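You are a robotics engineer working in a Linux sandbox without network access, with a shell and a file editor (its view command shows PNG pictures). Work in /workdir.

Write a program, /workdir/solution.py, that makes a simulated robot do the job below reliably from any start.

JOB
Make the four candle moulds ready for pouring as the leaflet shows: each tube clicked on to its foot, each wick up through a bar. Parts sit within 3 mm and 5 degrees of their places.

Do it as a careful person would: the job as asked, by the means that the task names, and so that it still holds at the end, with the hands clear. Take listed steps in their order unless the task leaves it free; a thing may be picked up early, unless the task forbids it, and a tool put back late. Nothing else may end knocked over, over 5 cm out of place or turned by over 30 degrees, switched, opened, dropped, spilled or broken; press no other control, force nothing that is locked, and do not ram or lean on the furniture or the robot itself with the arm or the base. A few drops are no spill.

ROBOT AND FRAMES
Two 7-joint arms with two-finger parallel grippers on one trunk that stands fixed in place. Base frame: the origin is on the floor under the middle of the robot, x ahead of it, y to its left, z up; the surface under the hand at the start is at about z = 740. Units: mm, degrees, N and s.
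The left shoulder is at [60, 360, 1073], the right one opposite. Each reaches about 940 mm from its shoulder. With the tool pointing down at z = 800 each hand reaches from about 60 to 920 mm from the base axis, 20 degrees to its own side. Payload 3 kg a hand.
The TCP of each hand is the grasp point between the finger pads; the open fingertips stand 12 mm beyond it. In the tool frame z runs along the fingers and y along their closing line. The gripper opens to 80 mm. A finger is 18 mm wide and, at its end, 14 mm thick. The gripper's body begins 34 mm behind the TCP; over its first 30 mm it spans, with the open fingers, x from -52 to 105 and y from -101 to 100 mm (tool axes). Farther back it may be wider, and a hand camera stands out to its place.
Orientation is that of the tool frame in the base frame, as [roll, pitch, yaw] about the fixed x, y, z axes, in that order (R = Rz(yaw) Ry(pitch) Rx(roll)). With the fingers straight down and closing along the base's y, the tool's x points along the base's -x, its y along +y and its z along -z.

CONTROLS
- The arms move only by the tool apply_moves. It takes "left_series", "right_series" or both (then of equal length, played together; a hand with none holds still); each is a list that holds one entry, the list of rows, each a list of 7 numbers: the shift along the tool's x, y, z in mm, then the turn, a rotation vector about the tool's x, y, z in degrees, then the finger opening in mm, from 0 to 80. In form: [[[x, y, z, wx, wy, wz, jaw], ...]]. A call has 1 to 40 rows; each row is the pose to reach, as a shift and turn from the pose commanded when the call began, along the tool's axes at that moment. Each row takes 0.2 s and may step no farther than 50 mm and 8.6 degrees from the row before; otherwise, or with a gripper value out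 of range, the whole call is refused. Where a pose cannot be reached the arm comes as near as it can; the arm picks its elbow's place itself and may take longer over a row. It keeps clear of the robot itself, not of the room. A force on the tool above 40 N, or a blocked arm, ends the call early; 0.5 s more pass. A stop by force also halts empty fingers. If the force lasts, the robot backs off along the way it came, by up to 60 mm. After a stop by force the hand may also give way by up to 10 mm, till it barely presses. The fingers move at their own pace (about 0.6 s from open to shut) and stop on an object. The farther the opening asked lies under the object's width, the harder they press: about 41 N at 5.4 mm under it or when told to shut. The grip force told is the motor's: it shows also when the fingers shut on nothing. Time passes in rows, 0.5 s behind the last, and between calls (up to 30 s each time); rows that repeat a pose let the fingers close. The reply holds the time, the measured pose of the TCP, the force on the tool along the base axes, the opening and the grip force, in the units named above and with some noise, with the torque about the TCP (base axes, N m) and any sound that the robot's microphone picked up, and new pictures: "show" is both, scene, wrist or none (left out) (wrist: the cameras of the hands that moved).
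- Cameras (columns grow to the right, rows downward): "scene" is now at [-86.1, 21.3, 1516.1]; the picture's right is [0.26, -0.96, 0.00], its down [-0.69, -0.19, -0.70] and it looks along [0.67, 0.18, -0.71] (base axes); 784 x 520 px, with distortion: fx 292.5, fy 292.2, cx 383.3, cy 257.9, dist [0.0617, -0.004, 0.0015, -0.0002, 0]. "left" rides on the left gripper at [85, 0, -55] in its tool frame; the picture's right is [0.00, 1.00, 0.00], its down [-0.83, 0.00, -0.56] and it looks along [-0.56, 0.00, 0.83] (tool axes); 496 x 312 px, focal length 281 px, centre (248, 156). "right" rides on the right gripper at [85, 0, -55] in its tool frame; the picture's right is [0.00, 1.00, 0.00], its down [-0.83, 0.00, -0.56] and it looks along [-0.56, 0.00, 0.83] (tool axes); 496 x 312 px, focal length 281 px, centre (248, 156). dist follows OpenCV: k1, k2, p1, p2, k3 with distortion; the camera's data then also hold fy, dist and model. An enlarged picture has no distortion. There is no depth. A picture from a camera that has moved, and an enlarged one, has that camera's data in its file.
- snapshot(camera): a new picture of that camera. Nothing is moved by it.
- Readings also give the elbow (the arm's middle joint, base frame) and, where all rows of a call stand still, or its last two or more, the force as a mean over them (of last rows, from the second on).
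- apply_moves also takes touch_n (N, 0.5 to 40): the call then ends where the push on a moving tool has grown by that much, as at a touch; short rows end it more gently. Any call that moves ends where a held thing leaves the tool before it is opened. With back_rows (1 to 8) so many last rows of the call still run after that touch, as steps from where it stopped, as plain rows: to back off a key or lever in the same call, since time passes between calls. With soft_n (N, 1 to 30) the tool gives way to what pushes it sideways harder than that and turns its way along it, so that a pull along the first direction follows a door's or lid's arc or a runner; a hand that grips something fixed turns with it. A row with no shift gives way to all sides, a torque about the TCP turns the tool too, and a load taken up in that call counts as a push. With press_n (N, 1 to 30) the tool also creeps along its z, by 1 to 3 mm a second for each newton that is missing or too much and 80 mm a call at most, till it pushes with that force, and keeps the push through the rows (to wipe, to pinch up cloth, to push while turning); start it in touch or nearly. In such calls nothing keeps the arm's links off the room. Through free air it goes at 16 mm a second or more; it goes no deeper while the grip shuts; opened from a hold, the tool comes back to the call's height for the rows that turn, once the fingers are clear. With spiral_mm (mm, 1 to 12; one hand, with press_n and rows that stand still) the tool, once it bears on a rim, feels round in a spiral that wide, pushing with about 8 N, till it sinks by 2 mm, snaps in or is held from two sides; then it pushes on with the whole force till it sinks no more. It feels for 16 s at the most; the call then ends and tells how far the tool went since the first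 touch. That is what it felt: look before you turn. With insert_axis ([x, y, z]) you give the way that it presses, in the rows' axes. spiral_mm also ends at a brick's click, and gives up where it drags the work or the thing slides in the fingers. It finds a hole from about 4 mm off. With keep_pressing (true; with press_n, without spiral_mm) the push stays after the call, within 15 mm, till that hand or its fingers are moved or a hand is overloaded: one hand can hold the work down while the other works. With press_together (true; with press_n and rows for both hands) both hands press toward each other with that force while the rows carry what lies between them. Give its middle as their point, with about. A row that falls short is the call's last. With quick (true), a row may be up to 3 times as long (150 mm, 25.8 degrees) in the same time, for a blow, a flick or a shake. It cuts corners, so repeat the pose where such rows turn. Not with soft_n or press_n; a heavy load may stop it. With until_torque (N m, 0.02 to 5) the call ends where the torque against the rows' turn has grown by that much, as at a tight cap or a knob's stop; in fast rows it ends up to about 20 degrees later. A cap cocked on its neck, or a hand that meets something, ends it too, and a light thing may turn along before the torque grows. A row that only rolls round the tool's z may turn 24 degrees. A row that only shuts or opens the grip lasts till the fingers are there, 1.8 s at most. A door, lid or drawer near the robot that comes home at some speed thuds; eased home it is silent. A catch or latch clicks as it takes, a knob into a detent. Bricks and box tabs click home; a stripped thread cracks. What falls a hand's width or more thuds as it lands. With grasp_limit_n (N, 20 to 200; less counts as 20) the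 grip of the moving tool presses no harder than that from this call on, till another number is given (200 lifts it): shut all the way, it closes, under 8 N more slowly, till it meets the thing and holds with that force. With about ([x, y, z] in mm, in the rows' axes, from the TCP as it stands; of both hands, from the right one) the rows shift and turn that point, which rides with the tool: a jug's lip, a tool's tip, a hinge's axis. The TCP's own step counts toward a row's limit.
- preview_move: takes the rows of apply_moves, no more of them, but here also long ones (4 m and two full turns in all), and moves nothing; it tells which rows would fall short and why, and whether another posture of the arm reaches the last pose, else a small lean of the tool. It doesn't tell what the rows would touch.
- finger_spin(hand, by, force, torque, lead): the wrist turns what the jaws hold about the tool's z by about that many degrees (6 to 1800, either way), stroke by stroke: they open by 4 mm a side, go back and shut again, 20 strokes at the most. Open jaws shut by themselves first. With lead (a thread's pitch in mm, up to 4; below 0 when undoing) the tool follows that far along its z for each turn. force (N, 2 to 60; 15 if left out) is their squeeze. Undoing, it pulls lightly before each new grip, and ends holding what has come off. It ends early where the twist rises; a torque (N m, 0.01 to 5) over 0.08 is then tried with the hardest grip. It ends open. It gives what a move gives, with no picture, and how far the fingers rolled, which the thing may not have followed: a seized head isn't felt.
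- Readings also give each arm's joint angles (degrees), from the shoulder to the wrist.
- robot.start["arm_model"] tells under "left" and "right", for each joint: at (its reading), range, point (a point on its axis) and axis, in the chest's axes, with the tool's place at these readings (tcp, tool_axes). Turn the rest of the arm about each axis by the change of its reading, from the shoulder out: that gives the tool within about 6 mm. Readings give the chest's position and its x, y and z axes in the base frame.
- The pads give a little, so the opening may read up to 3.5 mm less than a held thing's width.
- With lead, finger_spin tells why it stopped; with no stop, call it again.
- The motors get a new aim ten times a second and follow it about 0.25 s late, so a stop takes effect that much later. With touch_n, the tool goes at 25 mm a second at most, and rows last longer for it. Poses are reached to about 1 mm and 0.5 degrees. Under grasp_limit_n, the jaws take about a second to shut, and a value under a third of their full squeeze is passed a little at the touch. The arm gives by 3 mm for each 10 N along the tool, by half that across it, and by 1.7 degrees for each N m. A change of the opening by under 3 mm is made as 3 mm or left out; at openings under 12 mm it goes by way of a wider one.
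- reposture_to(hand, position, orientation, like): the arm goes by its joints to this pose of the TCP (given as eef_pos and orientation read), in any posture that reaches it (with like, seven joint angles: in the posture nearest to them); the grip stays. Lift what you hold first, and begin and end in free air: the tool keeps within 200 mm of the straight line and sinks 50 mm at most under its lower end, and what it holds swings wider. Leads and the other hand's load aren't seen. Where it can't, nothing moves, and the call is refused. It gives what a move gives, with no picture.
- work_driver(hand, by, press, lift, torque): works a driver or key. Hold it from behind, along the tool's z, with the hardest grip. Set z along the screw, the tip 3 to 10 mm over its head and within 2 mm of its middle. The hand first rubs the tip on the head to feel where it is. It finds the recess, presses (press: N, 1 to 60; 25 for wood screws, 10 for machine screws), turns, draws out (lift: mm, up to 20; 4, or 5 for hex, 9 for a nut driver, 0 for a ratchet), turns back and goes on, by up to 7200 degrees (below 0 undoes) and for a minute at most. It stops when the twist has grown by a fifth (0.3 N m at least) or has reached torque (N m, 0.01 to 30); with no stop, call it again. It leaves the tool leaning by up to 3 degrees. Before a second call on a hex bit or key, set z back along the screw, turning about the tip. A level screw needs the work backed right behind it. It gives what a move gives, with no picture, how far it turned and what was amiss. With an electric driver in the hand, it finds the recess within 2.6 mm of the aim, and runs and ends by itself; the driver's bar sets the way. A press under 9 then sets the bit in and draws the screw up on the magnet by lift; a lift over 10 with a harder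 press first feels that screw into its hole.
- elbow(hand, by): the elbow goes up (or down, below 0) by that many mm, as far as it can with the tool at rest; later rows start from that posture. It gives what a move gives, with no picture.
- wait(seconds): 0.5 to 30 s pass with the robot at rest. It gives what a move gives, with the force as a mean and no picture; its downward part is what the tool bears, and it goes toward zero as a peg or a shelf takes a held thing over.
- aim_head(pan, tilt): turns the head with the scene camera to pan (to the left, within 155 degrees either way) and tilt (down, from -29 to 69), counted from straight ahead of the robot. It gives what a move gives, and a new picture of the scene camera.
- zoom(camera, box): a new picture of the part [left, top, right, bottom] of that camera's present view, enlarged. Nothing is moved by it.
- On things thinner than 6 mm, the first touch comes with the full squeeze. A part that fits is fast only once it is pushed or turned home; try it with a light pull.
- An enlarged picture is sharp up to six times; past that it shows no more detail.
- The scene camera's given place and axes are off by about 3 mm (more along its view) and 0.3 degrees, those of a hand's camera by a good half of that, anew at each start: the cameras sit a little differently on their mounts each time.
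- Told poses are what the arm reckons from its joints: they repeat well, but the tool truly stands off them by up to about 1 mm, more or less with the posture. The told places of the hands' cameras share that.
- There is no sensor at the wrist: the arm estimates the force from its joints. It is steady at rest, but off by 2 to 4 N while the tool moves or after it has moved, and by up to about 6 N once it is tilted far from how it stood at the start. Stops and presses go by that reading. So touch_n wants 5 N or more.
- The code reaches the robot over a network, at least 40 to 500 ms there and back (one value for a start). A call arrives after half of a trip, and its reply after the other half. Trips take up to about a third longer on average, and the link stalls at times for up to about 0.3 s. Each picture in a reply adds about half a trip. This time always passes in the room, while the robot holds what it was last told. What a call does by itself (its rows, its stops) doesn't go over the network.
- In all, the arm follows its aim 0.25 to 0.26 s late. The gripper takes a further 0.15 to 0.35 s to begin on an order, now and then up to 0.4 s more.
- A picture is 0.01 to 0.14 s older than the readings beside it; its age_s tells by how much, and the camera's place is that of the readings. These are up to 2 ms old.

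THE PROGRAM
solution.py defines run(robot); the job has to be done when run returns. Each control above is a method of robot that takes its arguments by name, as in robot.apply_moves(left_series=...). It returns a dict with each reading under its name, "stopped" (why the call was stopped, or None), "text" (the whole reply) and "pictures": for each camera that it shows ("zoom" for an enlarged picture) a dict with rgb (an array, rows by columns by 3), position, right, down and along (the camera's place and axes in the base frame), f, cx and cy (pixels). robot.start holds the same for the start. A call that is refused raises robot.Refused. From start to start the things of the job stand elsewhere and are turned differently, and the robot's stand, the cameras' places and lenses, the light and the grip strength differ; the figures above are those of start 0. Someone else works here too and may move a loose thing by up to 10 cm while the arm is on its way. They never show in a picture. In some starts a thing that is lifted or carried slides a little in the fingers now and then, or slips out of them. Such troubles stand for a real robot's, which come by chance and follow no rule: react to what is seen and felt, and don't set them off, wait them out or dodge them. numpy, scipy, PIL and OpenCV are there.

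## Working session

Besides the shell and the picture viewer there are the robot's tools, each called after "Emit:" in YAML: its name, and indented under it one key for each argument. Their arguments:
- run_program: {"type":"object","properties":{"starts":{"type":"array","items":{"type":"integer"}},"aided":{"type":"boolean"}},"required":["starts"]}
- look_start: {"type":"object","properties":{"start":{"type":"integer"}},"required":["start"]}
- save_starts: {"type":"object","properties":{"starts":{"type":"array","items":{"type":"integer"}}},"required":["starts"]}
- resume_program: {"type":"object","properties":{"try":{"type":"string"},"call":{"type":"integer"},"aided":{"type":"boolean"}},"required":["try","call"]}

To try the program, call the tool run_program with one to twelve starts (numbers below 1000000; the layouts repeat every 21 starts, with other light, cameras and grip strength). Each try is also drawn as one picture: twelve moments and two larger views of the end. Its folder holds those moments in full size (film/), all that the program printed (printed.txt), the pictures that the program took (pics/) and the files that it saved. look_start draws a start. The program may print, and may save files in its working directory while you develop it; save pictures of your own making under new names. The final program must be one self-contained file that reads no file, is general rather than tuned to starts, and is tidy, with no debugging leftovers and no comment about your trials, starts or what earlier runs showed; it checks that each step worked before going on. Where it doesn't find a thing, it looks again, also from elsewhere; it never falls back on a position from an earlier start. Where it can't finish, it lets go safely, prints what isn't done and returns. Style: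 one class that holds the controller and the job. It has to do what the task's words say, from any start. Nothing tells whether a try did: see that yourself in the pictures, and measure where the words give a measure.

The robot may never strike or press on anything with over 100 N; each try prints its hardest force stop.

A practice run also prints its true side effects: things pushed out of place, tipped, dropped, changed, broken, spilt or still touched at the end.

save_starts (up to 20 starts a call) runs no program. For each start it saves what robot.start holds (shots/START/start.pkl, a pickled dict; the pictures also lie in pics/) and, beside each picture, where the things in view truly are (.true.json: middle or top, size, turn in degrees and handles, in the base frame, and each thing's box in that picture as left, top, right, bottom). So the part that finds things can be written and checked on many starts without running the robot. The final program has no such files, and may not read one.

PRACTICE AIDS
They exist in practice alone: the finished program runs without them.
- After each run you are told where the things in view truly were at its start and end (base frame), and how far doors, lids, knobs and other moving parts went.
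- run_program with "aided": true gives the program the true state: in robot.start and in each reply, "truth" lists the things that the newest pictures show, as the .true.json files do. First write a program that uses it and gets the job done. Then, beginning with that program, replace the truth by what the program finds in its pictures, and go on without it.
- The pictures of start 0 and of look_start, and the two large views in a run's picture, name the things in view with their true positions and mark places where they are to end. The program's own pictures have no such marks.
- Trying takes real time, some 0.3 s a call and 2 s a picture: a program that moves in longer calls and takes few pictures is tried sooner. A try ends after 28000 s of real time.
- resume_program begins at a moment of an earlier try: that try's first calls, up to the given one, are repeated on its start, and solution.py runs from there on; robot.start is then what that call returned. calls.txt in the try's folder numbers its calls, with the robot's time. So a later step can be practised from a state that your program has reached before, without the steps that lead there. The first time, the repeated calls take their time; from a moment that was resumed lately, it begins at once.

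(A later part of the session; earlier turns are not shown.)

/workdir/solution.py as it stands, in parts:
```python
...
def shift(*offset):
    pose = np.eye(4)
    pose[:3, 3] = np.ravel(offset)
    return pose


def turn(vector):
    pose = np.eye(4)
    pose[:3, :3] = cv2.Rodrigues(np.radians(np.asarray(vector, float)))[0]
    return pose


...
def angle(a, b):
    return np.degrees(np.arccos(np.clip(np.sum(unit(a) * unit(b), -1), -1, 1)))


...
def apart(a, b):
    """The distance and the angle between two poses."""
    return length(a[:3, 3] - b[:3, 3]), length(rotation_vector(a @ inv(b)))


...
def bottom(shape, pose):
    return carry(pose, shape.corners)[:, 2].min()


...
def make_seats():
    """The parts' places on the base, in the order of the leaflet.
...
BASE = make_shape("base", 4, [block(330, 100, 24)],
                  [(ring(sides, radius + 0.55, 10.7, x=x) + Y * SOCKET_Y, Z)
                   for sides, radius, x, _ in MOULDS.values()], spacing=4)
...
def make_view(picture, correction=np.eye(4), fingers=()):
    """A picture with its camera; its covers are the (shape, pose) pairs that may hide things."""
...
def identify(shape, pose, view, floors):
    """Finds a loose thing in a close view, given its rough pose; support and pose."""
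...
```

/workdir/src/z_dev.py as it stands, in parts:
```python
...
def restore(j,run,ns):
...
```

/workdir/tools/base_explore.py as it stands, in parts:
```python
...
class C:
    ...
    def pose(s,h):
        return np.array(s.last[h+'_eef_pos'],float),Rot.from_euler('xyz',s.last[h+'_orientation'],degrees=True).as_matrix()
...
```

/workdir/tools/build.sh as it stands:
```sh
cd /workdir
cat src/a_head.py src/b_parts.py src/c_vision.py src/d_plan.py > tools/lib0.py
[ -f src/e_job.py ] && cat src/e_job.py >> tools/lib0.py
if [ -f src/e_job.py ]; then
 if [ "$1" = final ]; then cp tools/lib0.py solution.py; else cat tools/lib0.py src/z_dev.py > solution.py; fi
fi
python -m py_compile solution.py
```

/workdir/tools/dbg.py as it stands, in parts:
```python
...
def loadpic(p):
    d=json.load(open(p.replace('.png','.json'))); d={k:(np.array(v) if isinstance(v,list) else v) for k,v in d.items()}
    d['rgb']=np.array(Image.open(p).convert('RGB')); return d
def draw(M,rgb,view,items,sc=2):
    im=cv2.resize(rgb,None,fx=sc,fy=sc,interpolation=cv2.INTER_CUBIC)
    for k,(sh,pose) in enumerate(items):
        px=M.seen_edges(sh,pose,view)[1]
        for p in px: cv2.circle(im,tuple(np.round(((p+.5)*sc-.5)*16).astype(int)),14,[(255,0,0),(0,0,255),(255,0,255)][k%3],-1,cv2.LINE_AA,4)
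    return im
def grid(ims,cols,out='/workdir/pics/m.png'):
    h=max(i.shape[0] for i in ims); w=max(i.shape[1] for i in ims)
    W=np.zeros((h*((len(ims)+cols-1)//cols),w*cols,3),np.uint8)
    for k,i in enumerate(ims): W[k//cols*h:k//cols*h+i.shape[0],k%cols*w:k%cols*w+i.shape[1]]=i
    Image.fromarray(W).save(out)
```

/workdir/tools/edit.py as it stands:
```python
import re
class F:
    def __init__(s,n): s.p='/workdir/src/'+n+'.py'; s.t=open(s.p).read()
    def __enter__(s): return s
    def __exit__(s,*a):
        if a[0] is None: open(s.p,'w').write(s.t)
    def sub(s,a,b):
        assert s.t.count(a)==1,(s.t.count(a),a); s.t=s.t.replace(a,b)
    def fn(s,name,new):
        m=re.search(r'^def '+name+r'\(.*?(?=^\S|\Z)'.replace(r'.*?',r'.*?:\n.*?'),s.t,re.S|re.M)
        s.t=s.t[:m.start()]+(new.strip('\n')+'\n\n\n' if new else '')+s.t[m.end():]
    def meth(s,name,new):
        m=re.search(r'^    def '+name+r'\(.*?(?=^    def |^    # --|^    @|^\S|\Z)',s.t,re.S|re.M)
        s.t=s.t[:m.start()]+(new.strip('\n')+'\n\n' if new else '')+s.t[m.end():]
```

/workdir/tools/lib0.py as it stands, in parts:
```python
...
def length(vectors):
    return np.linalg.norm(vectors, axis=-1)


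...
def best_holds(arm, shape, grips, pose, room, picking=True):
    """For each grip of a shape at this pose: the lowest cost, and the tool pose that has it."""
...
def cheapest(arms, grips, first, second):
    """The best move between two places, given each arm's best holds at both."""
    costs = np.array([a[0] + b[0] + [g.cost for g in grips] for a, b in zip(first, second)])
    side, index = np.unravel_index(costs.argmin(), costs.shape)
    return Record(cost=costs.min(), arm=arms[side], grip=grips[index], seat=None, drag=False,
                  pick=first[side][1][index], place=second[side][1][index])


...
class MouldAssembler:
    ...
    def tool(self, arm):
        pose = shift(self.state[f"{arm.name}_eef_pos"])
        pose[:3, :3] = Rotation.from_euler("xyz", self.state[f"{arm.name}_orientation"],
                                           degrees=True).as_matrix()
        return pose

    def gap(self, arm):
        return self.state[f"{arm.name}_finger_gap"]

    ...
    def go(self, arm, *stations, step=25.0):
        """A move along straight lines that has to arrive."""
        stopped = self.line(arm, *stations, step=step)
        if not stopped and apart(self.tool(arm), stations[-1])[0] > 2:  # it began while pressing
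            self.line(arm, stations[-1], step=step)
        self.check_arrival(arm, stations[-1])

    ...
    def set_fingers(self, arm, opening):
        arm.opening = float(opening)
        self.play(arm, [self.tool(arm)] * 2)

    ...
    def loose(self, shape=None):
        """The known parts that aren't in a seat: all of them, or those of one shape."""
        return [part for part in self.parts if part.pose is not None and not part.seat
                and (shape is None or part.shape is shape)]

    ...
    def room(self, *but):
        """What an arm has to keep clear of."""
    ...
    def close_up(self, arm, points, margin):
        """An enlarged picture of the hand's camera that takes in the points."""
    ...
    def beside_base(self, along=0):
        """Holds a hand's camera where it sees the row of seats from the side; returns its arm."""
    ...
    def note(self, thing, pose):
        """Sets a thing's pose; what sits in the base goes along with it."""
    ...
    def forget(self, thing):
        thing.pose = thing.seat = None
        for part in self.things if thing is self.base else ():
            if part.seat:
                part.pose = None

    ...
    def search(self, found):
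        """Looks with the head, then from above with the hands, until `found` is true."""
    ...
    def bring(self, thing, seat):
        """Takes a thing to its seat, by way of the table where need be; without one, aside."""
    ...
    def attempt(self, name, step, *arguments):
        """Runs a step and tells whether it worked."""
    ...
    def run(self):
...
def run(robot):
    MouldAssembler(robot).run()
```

View /tmp/m1.png

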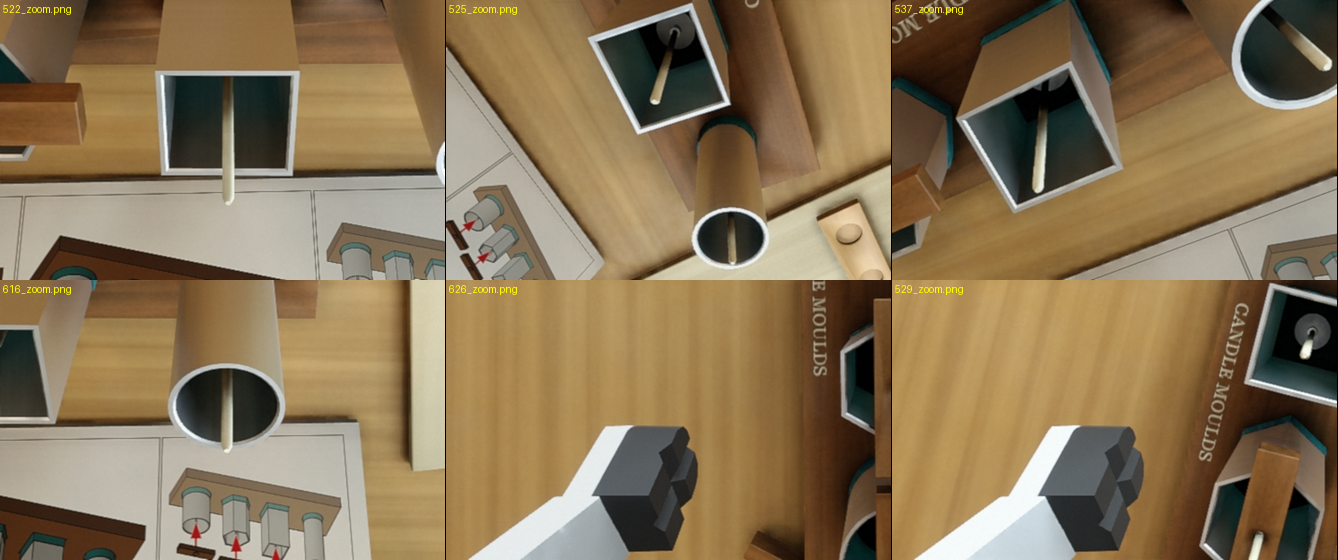

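```bash
cd /workdir && sed -n 1,119p src/c_vision.py | head -75 && sed -n '/^def make_seats/,$p' src/b_parts.py && cat tools/dbg.py
```

```text
# ---------------------------------------------------------------------------- pictures

SHOULDERS = {"left": np.array([60.0, 360, 1073]), "right": np.array([60.0, -360, 1073])}
TABLE_FRONT = 280
GAMMA = 1.7  # power that turns the grey values of a picture into light
BORDER = 70  # cells by which a shape may be slid across a picture


def make_view(picture, correction=np.eye(4), fingers=()):
    """A picture with its camera; its covers are the (shape, pose) pairs that may hide things."""
    camera = shift(picture["position"])
    axes = np.column_stack([picture["right"], picture["down"], picture["along"]])
    camera[:3, :3] = Rotation.from_matrix(axes).as_matrix()
    logs = np.log(cv2.GaussianBlur(picture["rgb"].astype(np.float32), (0, 0), 0.8) + 30)
    tones = cv2.transform(logs, np.array([[0.33, 0.34, 0.33], [1.2, -1.2, 0], [0, 0.7, -0.7]]))
    grain = length(tones[::4, 2::4][:, :tones.shape[1] // 4]
                   - tones[::4, ::4][:, :tones.shape[1] // 4]) / 2
    return Record(camera=camera @ correction, f=picture["f"], tones=tones, maps={},
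                  centre=np.array([picture["cx"], picture["cy"]]),
                  fingers=list(fingers), covers=list(fingers),
                  size=np.array(tones.shape[1::-1]), taken=np.zeros(tones.shape[:2], np.uint8),
                  faint=max(0.012, 1.6 * np.median(grain[grain > 0])))


def stitch(tiles):
    """One picture out of enlargements taken from the same place."""
    f = np.mean([t["f"] for t in tiles])
    spans = [(np.array([(0, 0), t["rgb"].shape[1::-1]]) - (t["cx"], t["cy"])) / t["f"] * f
             for t in tiles]
    low = np.min(spans, (0, 1))
    size = tuple((np.max(spans, (0, 1)) - low).astype(int))
    rgb, total = np.zeros((*size[::-1], 3), np.uint8), np.zeros(size[::-1], np.float32)
    for tile, span in zip(tiles, spans):
        warp = np.column_stack([np.eye(2) * f / tile["f"], span[0] - low])
        inward = [np.minimum(np.arange(n) - a, b - np.arange(n))
                  for n, a, b in zip(size, *(span - low))]
        across, down = (np.exp(np.clip(d, -30, 20) / 4 + 5).astype(np.float32) for d in inward)
        weight = np.outer(down, across)
        laid = cv2.warpAffine(tile["rgb"], warp, size, borderMode=cv2.BORDER_REPLICATE)
        rgb = cv2.blendLinear(rgb, laid, total, weight)
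        total += weight
    return dict(tiles[0], rgb=rgb, f=f, cx=-low[0], cy=-low[1])


def project(view, points):
    local = (points - view.camera[:3, 3]) @ view.camera[:3, :3]
    return view.centre + view.f * local[..., :2] / np.maximum(local[..., 2:], 1.0)


def on_level(view, pixel, z):
    """Where the line of sight through a pixel meets the height z."""
    ray = view.camera[:3, :3] @ [*(pixel - view.centre) / view.f, 1]
    return view.camera[:3, 3] + ray * (z - view.camera[2, 3]) / ray[2]


def pixels_per_mm(view, point):
    return view.f / max((point - view.camera[:3, 3]) @ view.camera[:3, 2], 60.0)


def tones_at(view, pixels):
    pixels = pixels.astype(np.float32)
    return cv2.remap(view.tones, pixels[..., 0], pixels[..., 1], cv2.INTER_LINEAR,
                     borderMode=cv2.BORDER_REPLICATE)


def hidden(points, eye, covers, margin=0.8):
    """Which of the points lie behind one of the covers, or nearly so, seen from the eye."""
    result = np.zeros(len(points), bool)
    sights = unit(points - eye)
    for shape, pose in covers:
        middle = pose[:3, 3] - eye
        near = np.flatnonzero(middle @ middle - (sights @ middle) ** 2 < shape.radius ** 2)
        if not len(near):
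            continue
def make_seats():
    """The parts' places on the base, in the order of the leaflet.

    entry: the height from which a part has to come straight down; lead: the height at which it
    meets the part below; play: the height under which it can't be resting on a rim.
    """
    wick, bar, moulds = wick_shape(), bar_shape(), []
    wick_top = RECESS_FLOOR + 110 - SHOULDER
    for name, (sides, radius, x, height) in MOULDS.items():
        parts = ((foot_shape(sides, radius), 13.5, 8, 8, 3),
                 (wick, RECESS_FLOOR + 55, 5, 5, 2.5),
                 (tube_shape(sides, radius - 0.78, height), SHOULDER + height / 2, wick_top, 10, 5),
                 (bar, SHOULDER + height + 5, wick_top - height, wick_top - height, 3))
        mould = []
        for shape, z, entry, lead, play in parts:
            mould.append(Record(name=f"{shape.kind} of the {name} mould", shape=shape, tries=0,
                                pose=shift(x, SOCKET_Y, SOCKET_FLOOR + z), entry=entry, lead=lead,
                                play=play, below=list(mould)))
        moulds.append(mould)
    return [seat for step in zip(*moulds) for seat in step]


def finger_edges():
    """Edges of the open fingers that their hand's camera sees, in the tool's axes."""
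    lines = np.array([[(8.8, 49.6, -4), (8.8, 49.6, 7)], [(8.8, 54.5, -4), (8.8, 54.5, 7)],
                      [(8.8, 41, 9.58), (8.8, 53, 9.58)], [(7, 48.42, -5.8), (-7, 48.42, -5.8)],
                      [(-8.5, 41, -5.8), (-8.5, 47, -5.8)]])
    edges = [edge_samples(*line * (1, side, 1), X, X, 0.5) for line in lines for side in (1, -1)]
    return Record(kind="fingers", sides=4, hulls=[], edges=np.vstack(edges))


FINGER_EDGES = finger_edges()
TOUCHES = Record(twins=spins(ROUND),
                 grips=[fingertip(*way) for way in product((-45, -35, -20, 0, 25), (1, -1))])
FINGER = make_shape("finger", 4, [block(20, 17, 46)])
BASE = make_shape("base", 4, [block(330, 100, 24)],
                  [(ring(sides, radius + 0.55, 10.7, x=x) + Y * SOCKET_Y, Z)
                   for sides, radius, x, _ in MOULDS.values()], spacing=4)
BASE.rests, BASE.twins = [rest(BASE, X * 0, 360)], spins(1)
BOARD = make_shape("board", 4, [block(290, 250, 8)], spacing=6)
BOARD.rests = [rest(BOARD, X * 0, 180)]
RACK = make_shape("board", 4, [block(220, 36, 6)], spacing=4)  # holds the wicks, on a board
RACK.rests = [(shift(0, 0, 11), 180)]
BASE.floor, BOARD.floor, RACK.floor = 24, 8, 11  # how high things on them lie over the table
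LEAFLET = make_shape("leaflet", 4, [block(300, 422, 3)], spacing=10)
LEAFLET.rests = [rest(LEAFLET, Y * -60, 80)]

import json,numpy as np,cv2
from PIL import Image
def loadpic(p):
    d=json.load(open(p.replace('.png','.json'))); d={k:(np.array(v) if isinstance(v,list) else v) for k,v in d.items()}
    d['rgb']=np.array(Image.open(p).convert('RGB')); return d
def draw(M,rgb,view,items,sc=2):
    im=cv2.resize(rgb,None,fx=sc,fy=sc,interpolation=cv2.INTER_CUBIC)
    for k,(sh,pose) in enumerate(items):
        px=M.seen_edges(sh,pose,view)[1]
        for p in px: cv2.circle(im,tuple(np.round(((p+.5)*sc-.5)*16).astype(int)),14,[(255,0,0),(0,0,255),(255,0,255)][k%3],-1,cv2.LINE_AA,4)
    return im
def grid(ims,cols,out='/workdir/pics/m.png'):
    h=max(i.shape[0] for i in ims); w=max(i.shape[1] for i in ims)
    W=np.zeros((h*((len(ims)+cols-1)//cols),w*cols,3),np.uint8)
    for k,i in enumerate(ims): W[k//cols*h:k//cols*h+i.shape[0],k%cols*w:k%cols*w+i.shape[1]]=i
    Image.fromarray(W).save(out)
```

```bash
cd /workdir && md5sum solution.py final_v2.py && cat > tools/phantom.py <<'E'
import sys; sys.path.insert(0,'/workdir/tools')
from replay import *
from dbg import loadpic
base=shift(721,183,752)@turn(Z*-89.3)
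seats=make_seats(); bar=seats[-1].shape
print([s.name for s in seats[12:]])
placed=[s for s in seats if s.shape.kind!='bar' or 'wide' in s.name or 'hex' in s.name]
ims=[]
for n,name in [(522,'square'),(534,'square'),(546,'square'),(559,'square'),(596,'square'),(616,'slim')]:
    seat=[s for s in seats[12:] if name in s.name][0]
    pic=loadpic(f'/workdir/runs/037_start212/pics/{n}_zoom.png'); v=make_view(pic)
    v.covers=[(BASE,base)]+[(s.shape,base@s.pose) for s in placed]
    place=base@seat.pose
    floors=bottom(bar,place)+np.array([0,min(seat.lead,8)])
    sc,p=identify(bar,place,v,floors)
    print(n,round(sc,2),(p-place)[:3,3],angle(p[:3,2],Z),apart(p,place))
    ims.append(draw(M,pic['rgb'],v,[(bar,p),(bar,place)],1))
grid(ims,3)
E
python tools/phantom.py
```

```text
5b1f6c46a464474953195cc576ad3567  solution.py
5b1f6c46a464474953195cc576ad3567  final_v2.py
['bar of the wide mould', 'bar of the hexagon mould', 'bar of the square mould', 'bar of the slim mould']
522 0.25 [-7.23 22.52 13.12] 52.51815309544499 (np.float64(27.045069414526626), np.float64(52.60796282427001))
534 0.45 [ 3.18 26.05  5.69] 41.72742318779508 (np.float64(26.858405549489294), np.float64(41.73111494640739))
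546 0.56 [-1.34 23.7  13.7 ] 44.36341239276933 (np.float64(27.40503805245304), np.float64(44.49228231241166))
559 0.48 [ 2.33 26.09  5.34] 44.82914298668111 (np.float64(26.726964328349325), np.float64(44.831511618736776))
596 0.45 [-6.7  21.2  13.34] 45.02479183884174 (np.float64(25.928779018065434), np.float64(45.03233902401019))
616 0.23 [-25.07  14.44  14.84] 32.27908508380466 (np.float64(32.51158044722978), np.float64(32.28631046658023))
```

View /workdir/pics/m.png

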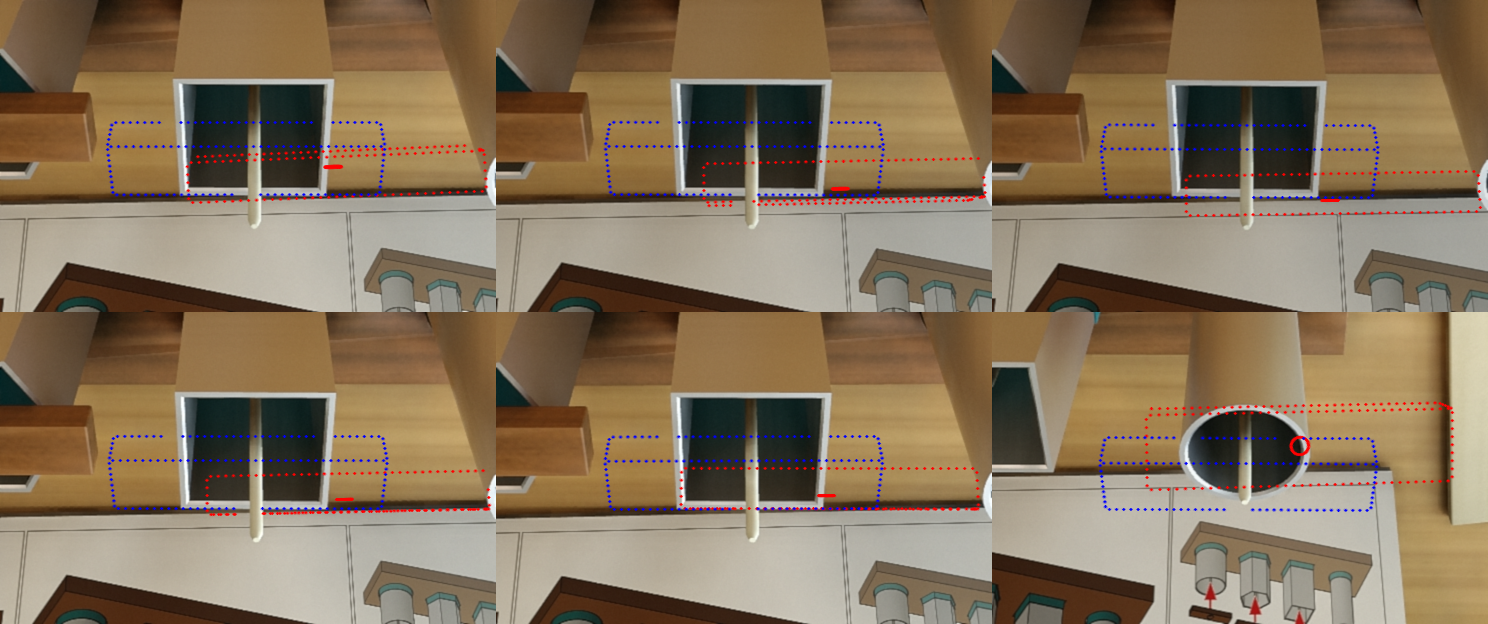

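```bash
cd /workdir && python - <<'E'
import sys; sys.path.insert(0,'tools')
from edit import F
with F('e_job') as f:
    f.sub('''        place = self.base.pose @ seat.pose
        view = self.close_up(self.beside_base(seat.pose[0, 3])''','''        place = self.base.pose @ seat.pose
        if self.mistakes_near(shape, place, 60):
            return False
        view = self.close_up(self.beside_base(seat.pose[0, 3])''')
    f.sub('''        if sum(other is shape and apart(pose, at)[0] < 25 for other, at in self.mistaken) > 1:
''','''        if self.mistakes_near(shape, pose, 25) > 1:
''')
    f.sub('''    def is_free(self, shape, pose):
''','''    def mistakes_near(self, shape, pose, reach):
        """How often such a thing was wrongly seen about there since the last full search."""
        return sum(other is shape and apart(pose, at)[0] < reach for other, at in self.mistaken)

    def is_free(self, shape, pose):
''')
E
bash tools/build.sh && cat tools/sm tools/lg tools/sec
```

```text
#!/bin/bash
for s in $@; do echo "#### $s"; /workdir/tools/lg $s | grep -E '!!!|END|Not done|Trace|Error|press_n|above 40|inspect [1-9]|REFUSED' | cut -c1-${W:-190} | uniq -c | sed 's/^ *1 //'; done
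#!/bin/bash
# lg START: newest log of that start
f=$(ls /workdir/runs/*_start$1/log.txt | tail -1); shift
sed 's/  */ /g; s/\[ /[/g; s/ \]/]/g; s/\. / /g; s/\.\]/]/g; s/-0 /0 /g; s/-0\]/0]/g; s/,//g; s/stopped in row [0-9]* ([a-z ]*): the force on the tool changed by as much as was asked[^[]*/TOUCH /; s/TRUE err/E/; s/{.touch_n.: /T/' $f
#!/bin/bash
# sec START 'pattern' [nth]: one section of the log
/workdir/tools/lg $1 | awk -v p="$2" -v n="${3:-1}" '/^==/{on=($0~p && ++k==n)} on' | sed 's/tilt/t/g; s/ yaw/ y/g' | cut -c1-${W:-170}
```

Emit:
run_program:
  starts: [212]
  aided: true

```text
start 212: the program ran to its end; ended at 853 s after 574 calls; force stops 0; side effects: none; picture: runs/038_start212/film.png
truly, at the start (base frame, mm): mould base middle [721.0, 183.0, 752.0], turned -89.0 degrees; slim mould foot middle [750.0, 552.0, 761.0], turned -28.0 degrees; tabbed wick middle [631.0, 585.0, 806.0], turned -80.0 degrees; wick bar middle [808.0, -135.0, 753.0], turned 94.0 degrees; square mould foot middle [800.0, 638.0, 761.0], turned -66.0 degrees; tabbed wick middle [640.0, 530.0, 806.0], turned -80.0 degrees; wick bar middle [584.0, 48.0, 745.0], turned -148.0 degrees; hexagon mould foot middle [747.0, 464.0, 761.0], turned -58.0 degrees; tabbed wick middle [650.0, 474.0, 806.0], turned -80.0 degrees; wick bar middle [567.0, 228.0, 745.0], turned -35.0 degrees; wide mould foot middle [733.0, 793.0, 753.0], turned 146.0 degrees; tabbed wick middle [659.0, 419.0, 806.0], turned -80.0 degrees; wick bar middle [724.0, -322.0, 745.0], turned 18.0 degrees; slim mould tube middle [893.0, -338.0, 788.0], turned 64.0 degrees; square mould tube middle [803.0, -75.0, 789.0], turned -78.0 degrees; hexagon mould tube middle [715.0, -94.0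, 784.0], turned -78.0 degrees
truly, at the end (base frame, mm): mould base middle [721.0, 183.0, 752.0], turned -89.0 degrees; slim mould foot middle [724.0, 306.0, 769.0], turned -86.0 degrees; wick bar middle [726.0, 226.0, 861.0], turned 91.0 degrees; square mould foot middle [725.0, 226.0, 769.0], turned -179.0 degrees; tabbed wick middle [725.0, 226.0, 833.0], turned -111.0 degrees; wick bar middle [727.0, 61.0, 841.0], turned 91.0 degrees; hexagon mould foot middle [726.0, 145.0, 769.0], turned 151.0 degrees; tabbed wick middle [726.0, 145.0, 833.0], turned -102.0 degrees; wick bar middle [726.0, 145.0, 851.0], turned -89.0 degrees; wide mould foot middle [728.0, 60.0, 769.0], turned 83.0 degrees; tabbed wick middle [727.0, 60.0, 833.0], turned -116.0 degrees; wick bar middle [724.0, 307.0, 875.0], turned -89.0 degrees; slim mould tube middle [724.0, 306.0, 822.0], turned -112.0 degrees; square mould tube middle [725.0, 226.0, 815.0], turned -179.0 degrees; hexagon mould tube middle [726.0, 144.0, 810.0], turned -149.0 degrees; wide mould tube middle [728.0, 60.0, 805.0], turned -174.0 degrees
```

```bash
cd /workdir && tools/sm 212; tools/lg 212 | awk '/^== bar of the square/{on=1} on' | cut -c1-170 | head -60
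```

```text
#### 212
      2  REFUSED reposture_to it found no way there; nothing moved
!!! c328 tube of the slim mould: it slipped out of the fingers
      2  inspect 1.3 mm 0.4 deg
 inspect 1.7 mm 1.1 deg
END t853 calls 572 cpu 86
== bar of the square mould t682 call 466 cpu69
 plan right cost4.3 RELAY w18 pick [809 -135 763 21 6 86] place [521 80 754 20 3 32] 2.6s
 identify bar 0.82 [808.3 -135 752.1] tilt0.0 yaw-86.1 d[-0.2 -1 -0.6] r[-1 -0.4 -0.4] E[0.3 0 -0.9] yaw94 tilt0 #148
 plan right cost4.2 RELAY w18 pick [808 -136 762 20 6 87] place [521 80 754 20 3 32] 2.7s
 settle bar 0.82 [808.4 -134.9 752.1] tilt0.0 yaw-86.1 d[0.1 0 0] r[0 0 0] E[0.4 0.1 -0.9] yaw94 tilt0 #149
 fit bar 0.82 [808.4 -135 752.1] tilt0.0 yaw-86.2 d[0.1 -0.1 0] r[0 0 0] E[0.4 0 -0.9] yaw94 tilt0 #150
 c476 r 13 T12} at [808.6 -136.2 762.8] d[0.1 -0.2 0.4] r[0 0 0.3] F [-1.4 2.0 1.5] gap 29.9 
 c477 r 2 at [808.6 -136.3 762.8] d[0 -0.1 0] r[0 0 0] F [-1.8 1.9 1.1] gap 17.7 
 in_hand bar 0.89 [519.6 80.6 770.7] tilt0.5 yaw-0.1 d[1.5 0.3 -1.1] r[0.1 0.5 0] E[-0.4 0.6 0.7] yaw180 tilt0 #151
 c484 r 13 T7} at [522.3 80 754.9] d[0 0.3 9.6] r[0 0.1 -0.1] F [-3.4 -1.7 -0.3] gap 17.7 part z745.8 TOUCH 
 height 1.7
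 c485 r 2 at [522.3 80 754.9] d[0 0 0] r[0 0 0.1] F [-3.3 -1.4 -0.9] gap 23.6 
 plan left cost0.8 direct w18 pick [521 80 756 20 3 20] place [725 226 870 20 -5 -62] 0.7s
 identify bar 0.81 [520.4 80.2 744.1] tilt0.0 yaw-0.1 d[0.4 -0.2 -1.7] r[0 -0.1 0.1] E[-0.6 0.2 -0.9] yaw180 tilt0 #152
 plan left cost0.8 direct w18 pick [521 80 754 20 3 20] place [725 226 870 20 -5 -62] 0.7s
 settle bar 0.82 [520.4 80.2 744.1] tilt0.0 yaw-0.0 d[0 0 0] r[0 0 0.1] E[-0.6 0.2 -0.9] yaw180 tilt0 #153
 fit bar 0.84 [520.5 80.2 744.1] tilt0.0 yaw-0.0 d[0 0 0] r[0 0 0] E[-0.5 0.2 -0.9] yaw180 tilt0 #154
 c496 l 12 T12} at [521.3 80.2 754.5] d[-0.2 0 0.1] r[0.1 0.2 0.4] F [0.7 0.6 2.4] gap 29.4 
 c497 l 2 at [521.2 80.2 754.5] d[-0.1 0 0] r[0 -0.3 0] F [1.0 -0.8 0.6] gap 17.7 
 in_hand bar 0.85 [724 227.2 913.3] tilt2.2 yaw-88.6 d[0.8 -0.3 -0.7] r[0.1 2.3 -0.1] E[0 0.2 0.3] yaw91 tilt0 #155
 track group 0.84 [720.5 183.4 751.3] tilt0.0 yaw-88.9 d[0.2 -0.5 0.1] r[0 0 0] E[-0.5 0.4 -0.7] yaw-89 tilt0 #156
 in_hand bar 0.81 [725 226.5 899.3] tilt0.3 yaw-88.7 d[0 0.2 0] r[0 -0.1 0.1] E[0 0.5 0.3] yaw91 tilt2 #157
 track group 0.84 [720.7 183.5 751.4] tilt0.0 yaw-88.9 d[0.2 0.1 0.2] r[0 0 0] E[-0.3 0.5 -0.6] yaw-89 tilt0 #158
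 c512 l 33 T7} at [725.6 226.1 870.9] d[0.7 0.4 9.4] r[0 0 -0.3] F [2.2 -1.3 0.3] gap 17.7 part z861.4 TOUCH 
 height 1.5
 c513 l 2 at [725.6 226.1 870.9] d[0 0 0] r[0 0 0] F [2.2 -1.3 -0.1] gap 23.6 
 track group 0.61 [720.7 183.3 751.3] tilt0.0 yaw-88.9 d[0 -0.3 0.1] r[0 0 0] E[-0.3 0.3 -0.7] yaw-89 tilt0 #159
 track bar 0.61 [725.6 226.6 859.8] tilt0.4 yaw-88.9 d[0.8 0.2 0] r[-0.4 0 -0.1] E[-0.4 0.6 -1.2] yaw91 tilt0 #160
 track wick 0.68 [725.1 225.8 831.7] tilt0.0 yaw-43.9 d[0.3 -0.6 -0.6] r[0 0 0] E[0.1 -0.2 -1.3] yaw-111 tilt0 #161
 inspect 0.8 mm 0.4 deg
== bar of the slim mould t764 call 515 cpu77
 plan right cost3.7 RELAY w18 pick [725 -321 754 20 -1 -11] place [521 80 754 20 3 32] 2.7s
 identify bar 0.87 [724.3 -322 744.1] tilt0.0 yaw17.5 d[0.7 -0.4 0] r[0 0 0.2] E[0.3 0 -0.9] yaw18 tilt0 #162
 plan right cost3.8 RELAY w18 pick [725 -322 754 20 -1 -11] place [521 80 754 20 3 32] 2.7s
 settle bar 0.85 [724.4 -322 744.1] tilt0.0 yaw17.5 d[0 0 0] r[0 0 0] E[0.4 0 -0.9] yaw18 tilt0 #163
 fit bar 0.85 [724.4 -322 744.1] tilt0.0 yaw17.5 d[0 0 0] r[0 0 0] E[0.4 0 -0.9] yaw18 tilt0 #164
 c524 r 13 T12} at [725.5 -321.3 754.9] d[0.1 0.4 0.5] r[0.2 0 0.1] F [-2.8 -1.3 1.8] gap 29.6 
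 c525 r 2 at [725.4 -321.3 754.9] d[-0.1 0 0] r[0 0 0] F [-2.6 -1.0 -0.4] gap 17.7 
 in_hand bar 0.86 [519.8 79.5 770.4] tilt0.4 yaw0.2 d[1.6 0.2 -1.5] r[0 0.4 -0.1] E[-0.2 0.5 0.4] yaw0 tilt0 #165
 c532 r 13 T7} at [522.5 79.9 754.9] d[0.4 0.1 9.8] r[0.1 -0.1 0.2] F [-1.7 0.3 1.2] gap 17.7 part z746.0 TOUCH 
 height 1.9
 c533 r 2 at [522.5 79.9 755] d[0 0 0.1] r[0 0 0] F [-1.9 0.2 0.8] gap 23.6 
 plan left cost0.7 direct w18 pick [521 80 756 20 3 21] place [723 305 884 20 -5 -67] 0.7s
 identify bar 0.87 [520.8 80.2 744.1] tilt0.0 yaw0.3 d[0.4 0.1 -1.9] r[-0.1 0.1 0.1] E[-0.2 0.2 -0.9] yaw0 tilt0 #166
 plan left cost0.7 direct w18 pick [522 80 754 20 3 21] place [723 305 884 20 -5 -67] 0.7s
 settle bar 0.87 [520.9 80.1 744.1] tilt0.0 yaw0.2 d[0.1 0 0] r[0 0 -0.1] E[-0.1 0.1 -0.9] yaw0 tilt0 #167
 fit bar 0.89 [521 80 744.1] tilt0.0 yaw0.1 d[0.1 -0.1 0] r[0 0 -0.1] E[0 0 -0.9] yaw0 tilt0 #168
 c544 l 12 T12} at [522.1 80.2 754.5] d[0.1 0.1 0.1] r[0 0 0] F [0.9 -1.3 0.4] gap 29.6 
 c545 l 2 at [522.1 80.2 754.5] d[0 0 0] r[0 -0.1 0] F [1.2 -1.3 0.1] gap 17.7 
 c549 l 8 at [723.3 303.1 922.9] d[0 -2.1 0.3] r[0.3 0.1 -0.3] F [0.9 -1.4 1.3] gap 17.7 part z912.5 
 in_hand bar 0.87 [723 306.9 913.3] tilt1.8 yaw-89.2 d[0.3 0.2 -0.9] r[0 2 0] E[0 -0.1 -0.7] yaw-89 tilt0 #169
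 track group 0.82 [721.4 183.8 751.2] tilt0.0 yaw-88.9 d[0.8 0.5 0] r[0 0 0] E[0.4 0.8 -0.8] yaw-89 tilt0 #170
 in_hand bar 0.86 [723.4 307 899.3] tilt0.2 yaw-89.1 d[0.2 -0.1 0.1] r[0 -0.1 0] E[0.4 0 -0.7] yaw-89 tilt2 #171
 track group 0.83 [721.3 183.8 751.2] tilt0.0 yaw-88.9 d[-0.2 0 0] r[0 0 0] E[0.3 0.8 -0.8] yaw-89 tilt0 #172
 c561 l 25 T7} at [724.3 306.7 885] d[0.4 0.8 9.8] r[-0.1 -0.1 -0.3] F [1.2 -0.9 1.0] gap 17.7 part z875.6 TOUCH 
 height 1.9
 c562 l 2 at [724.2 306.7 885] d[-0.1 0 0] r[0 0 0] F [1.2 -0.9 0.1] gap 23.6 
 track group 0.65 [720.9 183.7 751.3] tilt0.0 yaw-89.0 d[-0.4 -0.1 0.1] r[0 0 -0.1] E[-0.1 0.7 -0.7] yaw-89 tilt0 #173
 track bar 0.67 [724.2 307.3 873.8] tilt0.3 yaw-89.2 d[0.4 0.5 0] r[-0.3 0 -0.1] E[0.2 0.3 -1.2] yaw-89 tilt0 #174
 track wick 0.61 [723.9 306.9 831.7] tilt0.0 yaw-14.0 d[0.1 0.2 -0.5] r[0 0 0] E[-0.1 -0.1 -1.3] yaw-107 tilt0 #175
```

```bash
cd /workdir && python - <<'E'
import glob
z=[l.split() for l in open('runs/037_start212/calls.txt') if 'zoom' in l]
p=sorted(int(f.split('/')[-1][:3]) for f in glob.glob('runs/037_start212/pics/*_zoom.png'))
print(len(z),len(p)); print([(a,b[0]) for a,b in zip(p,z) if 500<a<530])
E
sed -n 462,478p runs/037_start212/calls.txt | tr '\n' ';'; ls src; head -30 $(ls -t src/exp_*.txt | head -1)
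```

```text
165 165
[(502, '451'), (508, '457'), (510, '459'), (522, '470'), (525, '473'), (528, '476'), (529, '477')]
462 696.4 s apply_moves;463 697.5 s apply_moves;464 699.5 s apply_moves;465 701.0 s reposture_to;466 704.0 s reposture_to;467 705.1 s apply_moves;468 708.1 s reposture_to;469 709.8 s apply_moves;470 709.8 s zoom;471 713.5 s reposture_to;472 714.7 s apply_moves;473 714.7 s zoom;474 719.1 s reposture_to;475 720.2 s apply_moves;476 720.3 s zoom;477 720.3 s zoom;478 720.4 s zoom;a_head.py
b_parts.py
c_vision.py
d_plan.py
e_job.py
exp_late.txt
exp_topple.txt
exp_upside.txt
z_dev.py
def experiment(j):
    restore(j,RUN,range(8)); j.first_survey=lambda:None
    rng=np.random.default_rng(SEED)
    for k in range(4):
        for rep in range(3):
            w=j.part_in(j.seats[4+k]); arm=j.arms[0]; j.set_fingers(arm,14)
            a=rng.uniform(0,360); d=turn(Z*a)[:3,0]
            c=w.pose[:3,3]*(1,1,0)+Z*890
            T=min((shift(c-35*d)@turn(Z*(a+b))@DOWN for b in (90,270)),key=lambda T:postures(arm,T[None])[0][0])
            j.travel(arm,T); j.line(arm,shift(65*d-8*Z)@T,step=25); j.line(arm,shift(60*Z)@j.tool(arm)); j.robot.snapshot(camera='scene')
            print('!!! TOPPLE',k,'dir %.0f'%a,[(t['centre'],t['tilt']) for t in _D.truth if t['name']=='tabbed wick' and t['tilt']>5],'c%d'%_D.calls)
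            for i,s in enumerate(j.seats): s.tries=0 if i<8+k+(rep==2) else 99
            j.seats[4].tries=3; j.move=None
            if rep<2: j.attempt('rec',j.recover,j.seats[8+k])
            j.run()
            if not all(map(j.part_in,j.seats[:8+k+(rep==2)])): return
RUN='025_start145'; SEED=1
```

```bash
cd /workdir && cat > src/exp.py <<'E'
def experiment(j):
    for a in j.arms: j.set_fingers(a,80.0)
    restore(j,'038_start212',range(12)); j.first_survey=lambda:None
    near=lambda x,y:min(j.loose(j.seats[12].shape),key=lambda t:length(t.pose[:2,3]-(x,y)))
    for n,xy in ((12,(584,48)),(13,(567,228))):
        t=near(*xy); t.seat=j.seats[n]; j.note(t,j.base.pose@t.seat.pose)
    j.forget(near(808,-135)); j.seats[14].tries=1
    print([j.tool(a)[:3,3] for a in j.arms])
    j.attempt('rec',j.recover,j.seats[14]); j.run()
E
```

```text
(no output)
```

Emit:
resume_program:
  try: "037_start212"
  call: 465
  aided: true

```text
start 212: the program ran to its end; ended at 844 s after 104 calls; force stops 0; side effects: none; picture: runs/039_start212/film.png
truly, at the start (base frame, mm): mould base middle [721.0, 183.0, 752.0], turned -89.0 degrees; slim mould foot middle [750.0, 552.0, 761.0], turned -28.0 degrees; tabbed wick middle [631.0, 585.0, 806.0], turned -80.0 degrees; wick bar middle [808.0, -135.0, 753.0], turned 94.0 degrees; square mould foot middle [800.0, 638.0, 761.0], turned -66.0 degrees; tabbed wick middle [640.0, 530.0, 806.0], turned -80.0 degrees; wick bar middle [584.0, 48.0, 745.0], turned -148.0 degrees; hexagon mould foot middle [747.0, 464.0, 761.0], turned -58.0 degrees; tabbed wick middle [650.0, 474.0, 806.0], turned -80.0 degrees; wick bar middle [567.0, 228.0, 745.0], turned -35.0 degrees; wide mould foot middle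 [733.0, 793.0, 753.0], turned 146.0 degrees; tabbed wick middle [659.0, 419.0, 806.0], turned -80.0 degrees; wick bar middle [724.0, -322.0, 745.0], turned 18.0 degrees; slim mould tube middle [893.0, -338.0, 788.0], turned 64.0 degrees; square mould tube middle [803.0, -75.0, 789.0], turned -78.0 degrees; hexagon mould tube middle [715.0, -94.0, 784.0], turned -78.0 degrees
truly, at the end (base frame, mm): mould base middle [721.0, 183.0, 752.0], turned -89.0 degrees; slim mould foot middle [724.0, 306.0, 769.0], turned -82.0 degrees; wick bar middle [725.0, 227.0, 861.0], turned 91.0 degrees; square mould foot middle [725.0, 227.0, 769.0], turned -179.0 degrees; tabbed wick middle [725.0, 227.0, 833.0], turned -109.0 degrees; wick bar middle [727.0, 61.0, 841.0], turned 91.0 degrees; hexagon mould foot middle [726.0, 144.0, 769.0], turned 151.0 degrees; wick bar middle [726.0, 144.0, 851.0], turned -90.0 degrees; wide mould foot middle [727.0, 60.0, 769.0], turned 94.0 degrees; wick bar middle [724.0, 306.0, 875.0], turned -89.0 degrees; slim mould tube middle [724.0, 306.0, 822.0], turned -127.0 degrees; square mould tube middle [725.0, 227.0, 815.0], turned -179.0 degrees; hexagon mould tube middle [726.0, 144.0, 810.0], turned -149.0 degrees; wide mould tube middle [727.0, 60.0, 805.0], turned -164.0 degrees
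```

```bash
cd /workdir && tools/lg 212 | grep -vE 'track|in_hand|height| fit | settle' | cut -c1-170 | head -50
```

```text
 c1 l 2 at [250.4 779.9 1049.5] d[0 0 0] r[0 0 0] F [2.1 -0.6 0.7] gap 79.6 
 c2 r 2 at [521.3 80.2 925] d[0 0 0] r[0 0 0] F [-3.3 0.0 -0.2] gap 79.7 ['heard: thud']
[array([250.4 779.9 1049.5]) array([521.2 80.1 1005.4])]
 stock c19 #001 bar[518 104 744]t1s75
 stock c25 #002 
== bar of the square mould t719 call 25 cpu2
 plan left cost0.9 direct w18 pick [545 110 755 10 3 33] place [725 199 869 10 -2 -67] 0.9s
 identify bar 0.82 [517.7 102.6 744.9] tilt0.0 yaw14.8 d[-0.6 -0.9 0] r[0 0 0.3] E[-0.3 0.6 -0.1] yaw-165 tilt180 #003
 plan left cost0.9 direct w18 pick [544 110 755 10 3 33] place [725 199 869 10 -2 -67] 0.9s
 c32 l 12 T12} at [544.1 109.3 754.8] d[-0.5 -0.1 0.1] r[0.2 0.1 -0.1] F [1.4 -0.9 1.0] gap 29.8 
 c33 l 2 at [544.1 109.3 754.9] d[0 0 0.1] r[0 0 0.1] F [1.4 -0.9 1.2] gap 17.2 
 c48 l 34 T7} at [726.5 199.8 870.6] d[1.3 0 8.7] r[0.2 -0.1 -0.4] F [2.3 -1.0 0.2] gap 17.2 part z861.5 TOUCH 
 c49 l 2 at [725.5 200.6 871] d[-1 0.8 0.4] r[0 0 0] F [2.3 -1.0 -0.5] gap 24.1 
 inspect 0.2 mm 0.8 deg
== bar of the slim mould t758 call 51 cpu5
 plan right cost3.9 RELAY w18 pick [725 -322 755 20 -1 -11] place [521 80 755 20 3 32] 2.8s
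 identify bar 0.91 [724.8 -322.5 745] tilt0.0 yaw17.6 d[0.6 -0.6 0] r[0 0 0] E[0.8 -0.5 0] yaw18 tilt0 #013
 plan right cost3.9 RELAY w18 pick [726 -322 755 20 -1 -11] place [521 80 755 20 3 32] 2.8s
 c60 r 13 T12} at [725.9 -322.9 755.4] d[0.3 -0.6 0.1] r[-0.2 0.1 -0.2] F [-3.2 1.3 -0.4] gap 29.6 
 c61 r 2 at [726 -322.9 755.4] d[0.1 0 0] r[0 0 0] F [-3.2 1.1 -0.4] gap 17.7 
 c68 r 13 T7} at [521.7 79.9 755.3] d[0.5 -0.3 9.5] r[0.1 0.4 0] F [-3.4 -0.9 1.1] gap 17.7 part z746.6 TOUCH 
 c69 r 2 at [520.7 79.9 755.1] d[-1 0 -0.2] r[-0.4 -0.6 -0.1] F [-3.0 0.0 0.4] gap 23.6 
 plan left cost0.9 direct w18 pick [548 80 756 10 2 24] place [724 280 884 10 -3 -73] 0.7s
 identify bar 0.91 [519.1 80.7 745] tilt0.0 yaw-0.3 d[-1.4 1.1 -1.6] r[-0.1 -0.4 -0.3] E[-0.9 0.7 0] yaw0 tilt0 #017
 plan left cost0.9 direct w18 pick [547 81 755 10 2 23] place [724 280 884 10 -3 -73] 0.7s
 c80 l 12 T12} at [546.1 80.4 754.5] d[-0.6 0 -0.2] r[-0.1 0.1 0] F [1.9 -1.4 1.7] gap 30.3 
 c81 l 2 at [546.1 80.3 754.6] d[0 -0.1 0.1] r[0.5 0 0] F [1.6 -1.3 1.3] gap 17.2 
 c93 l 25 T7} at [725.3 279.3 884.4] d[0.8 -0.4 8.7] r[-0.1 0 0.2] F [1.4 -0.7 0.9] gap 17.2 part z875.3 TOUCH 
 c94 l 2 at [724.3 279.3 884.4] d[-1 0 0] r[0 0 0] F [1.8 -0.7 0.1] gap 24.1 
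 inspect 1.1 mm 0.9 deg
 inspect 0.4 mm 0.6 deg
 inspect 0.8 mm 0.9 deg
 inspect 0.2 mm 1.6 deg
 inspect 0.8 mm 0.6 deg
All four moulds are ready.
END t844 calls 104 cpu 14
```

```bash
cd /workdir && cat src/exp_late.txt && sed -n '/^def best_holds/,/^def cheapest/p' src/d_plan.py && sed -n 75,156p src/e_job.py
```

```text
def experiment(j):
    seed=int(abs(j.state['left_eef_pos'][0]*1000+j.state['right_eef_pos'][1]*77))%100000+SALT
    rng=np.random.default_rng(seed)
    todo={k:int(rng.integers(0,4)) for k in KINDS}; count={k:0 for k in KINDS}
    orig=j.reposture
    def reposture(arm,joints):
        k=arm.load.shape.kind if arm.load else None
        if k in todo and apart(linkage(arm,joints)[2][-1],j.base.pose@shift(0,0,200))[0]<170 and sys._getframe(1).f_code.co_name=='travel':
            count[k]+=1
            if count[k]==todo[k]+1:
                n=min(int(rng.uniform(0.6,1.25)*len(joints)),len(joints))
                if n>=2: orig(arm,joints[:n])
                print('!!! DROP',k,(j.tool(arm)@arm.held)[:3,3],'c%d'%_D.calls)
                g=min(j.gap(arm)+8,80)
                r=j.robot.apply_moves(**{arm.name+'_series':[[[0,0,0,0,0,0,g]]*5]})
                j.set_fingers(arm,0)
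        return orig(arm,joints)
    j.reposture=reposture
    j.run()
SALT=0; KINDS=('foot','wick','tube','bar')
def best_holds(arm, shape, grips, pose, room, picking=True):
    """For each grip of a shape at this pose: the lowest cost, and the tool pose that has it."""
    tools = pose @ np.array(shape.twins) @ np.array([g.tool for g in grips])[:, None]
    strain, joints = postures(arm, tools.reshape(-1, 4, 4))
    strain = strain.reshape(tools.shape[:2])
    usable = np.isfinite(strain)
    if usable.any():
        outside = tools[usable] @ shift(0, 0, -95) if picking else shift(110 * Z) @ tools[usable]
        strain[usable] = np.maximum(strain[usable], postures(arm, outside)[0])
    for other in room.shunned:
        strain += 5 * np.all(abs(tools - other) < (0.4, 0.4, 0.4, 15), (2, 3))
    balls = wrist_balls(arm, joints).reshape(*strain.shape, -1, 3)
    costs, chosen = np.full(len(tools), np.inf), tools[:, 0].copy()
    for i, hold in enumerate(grips):
        if hold.skew and abs(pose[2, 2]) > 0.5:
            continue
        opening = hold.wide if picking else hold.ajar
        for k in np.argsort(strain[i]):
            tool, gap, cost = tools[i, k], np.inf, strain[i, k]
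            for way in ways_out(tool, picking) if cost < costs[i] else ():
                gap = min(gap, clearance(shift(way) @ tool, opening, balls[i, k] + way, room))
                cost = strain[i, k] + max(14 / gap - 1, 0) if gap > 2 else np.inf
                if cost >= costs[i]:
                    break
            if cost < costs[i]:
                costs[i], chosen[i] = cost, tool
    return costs, chosen


def cheapest(arms, grips, first, second):
    def go(self, arm, *stations, step=25.0):
        """A move along straight lines that has to arrive."""
        stopped = self.line(arm, *stations, step=step)
        if not stopped and apart(self.tool(arm), stations[-1])[0] > 2:  # it began while pressing
            self.line(arm, stations[-1], step=step)
        self.check_arrival(arm, stations[-1])

    def travel(self, arm, goal):
        """Goes to the goal clear of everything known, with the other arm out of the way."""
        if goal is not PARKED[arm.name]:
            self.park([other for other in self.arms if other is not arm])
        start, room = self.tool(arm), self.room(arm.load)
        joints = np.array(self.state[f"{arm.name}_joint angles"])
        if apart(start, goal)[0] < 120 and abs(postures(arm, goal[None])[1] - joints).max() < 35:
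            gaps = gaps_along(arm, [start] + poses_along([start, goal], 15), room)
            if gaps.min() > max(2, 0.7 * min(gaps[0], gaps[-1])) and not arm.load:
                return self.go(arm, goal)
        load = carry(arm.held, arm.load.shape.corners) if arm.load else [12 * Z]
        for up, across, down in routes(arm, start, goal, load, room):
            if apart(start, up[-1])[0] > 1:
                self.go(arm, *up[1:], step=35)
            self.reposture(arm, across)
            return self.go(arm, *down[1:], step=35)
        raise RuntimeError(f"the {arm.name} arm has no clear way")

    def reposture(self, arm, joints):
        """Swings the arm through rows of joint angles, in as few legs as it accepts."""
        goal = linkage(arm, joints)[2][-1]
        angles = Rotation.from_matrix(goal[:3, :3]).as_euler("xyz", degrees=True)
        try:
            self.take_in(arm, self.robot.reposture_to(
                hand=arm.name, position=goal[:3, 3].tolist(), orientation=angles.tolist(),
                like=joints[-1].tolist()))
        except self.robot.Refused:
            if len(joints) < 4:
                raise
            for half in np.array_split(joints, 2):
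                self.reposture(arm, half)
        self.check_arrival(arm, goal)

    def check_arrival(self, arm, goal):
        if self.state["stopped"] or max(apart(self.tool(arm), goal)) > 4:
            why = self.state["stopped"] or "out of reach"
            raise RuntimeError(f"the {arm.name} arm did not arrive ({why})")

    def park(self, arms):
        for arm in arms:
            if max(apart(self.tool(arm), PARKED[arm.name])) > 10:
                self.travel(arm, PARKED[arm.name])

    def set_fingers(self, arm, opening):
        arm.opening = float(opening)
        self.play(arm, [self.tool(arm)] * 2)

    def known(self, *but):
        return [thing for thing in self.things
                if thing.pose is not None and not any(thing is other for other in but)]

    def loose(self, shape=None):
        """The known parts that aren't in a seat: all of them, or those of one shape."""
        return [part for part in self.parts if part.pose is not None and not part.seat
                and (shape is None or part.shape is shape)]

    def bare_wicks(self):
        """The seated wicks that have no tube round them yet."""
        return [part for part in self.known()
                if part.shape.kind == "wick" and part.seat and not self.is_fast(part)]

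    def room(self, *but):
        """What an arm has to keep clear of."""
        things = self.known(*but)
        clouds = [carry(thing.pose, thing.shape.cloud) for thing in things]
        wall = 1090.0
        if self.leaflet.pose is not None:
            wall = carry(self.leaflet.pose, LEAFLET.corners)[:, 0].max() + 60
        top = max([cloud[:, 2].max() for cloud, thing in zip(clouds, things)
                   if thing is not self.leaflet] + [self.table + 122])
        return Record(points=np.vstack(clouds + [np.zeros((0, 3))]), table=self.table, top=top,
                      wall=np.r_[-X, -wall], shunned=self.shunned)

    # ------------------------------------------------------------------------ seeing
```

```bash
cd /workdir && cat > src/exp.py <<'E'
def experiment(j):
    for a in j.arms:
        a.opening=j.gap(a)
        if j.tool(a)[2,3]<1000: j.go(a,shift(50*Z)@j.tool(a))
        j.set_fingers(a,80.0)
    restore(j,'038_start212',range(12)); j.first_survey=lambda:None
    near=lambda x,y:min(j.loose(j.seats[12].shape),key=lambda t:length(t.pose[:2,3]-(x,y)))
    for n,xy in ((12,(584,48)),(13,(567,228))):
        t=near(*xy); t.seat=j.seats[n]; j.note(t,j.base.pose@t.seat.pose)
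    t=near(808,-135); goal=shift(665,9,749)@turn(Z*153); room=j.room(t)
    H=lambda p,k:[best_holds(a,t.shape,t.shape.grips,p,room,k) for a in j.arms]
    def plan(thing,seat,*a):
        for up in (2,10,25):
            m=cheapest(j.arms,t.shape.grips,H(t.pose,True),H(shift(up*Z)@goal,False))
            if np.isfinite(m.cost): print('staged',up,m.cost); return m
    j.plan=plan; j.bring(t,None); del j.plan
    j.forget(t); j.seats[14].tries=1; j.move=None
    j.attempt('rec',j.recover,j.seats[14]); j.run()
E
```

```text
(no output)
```

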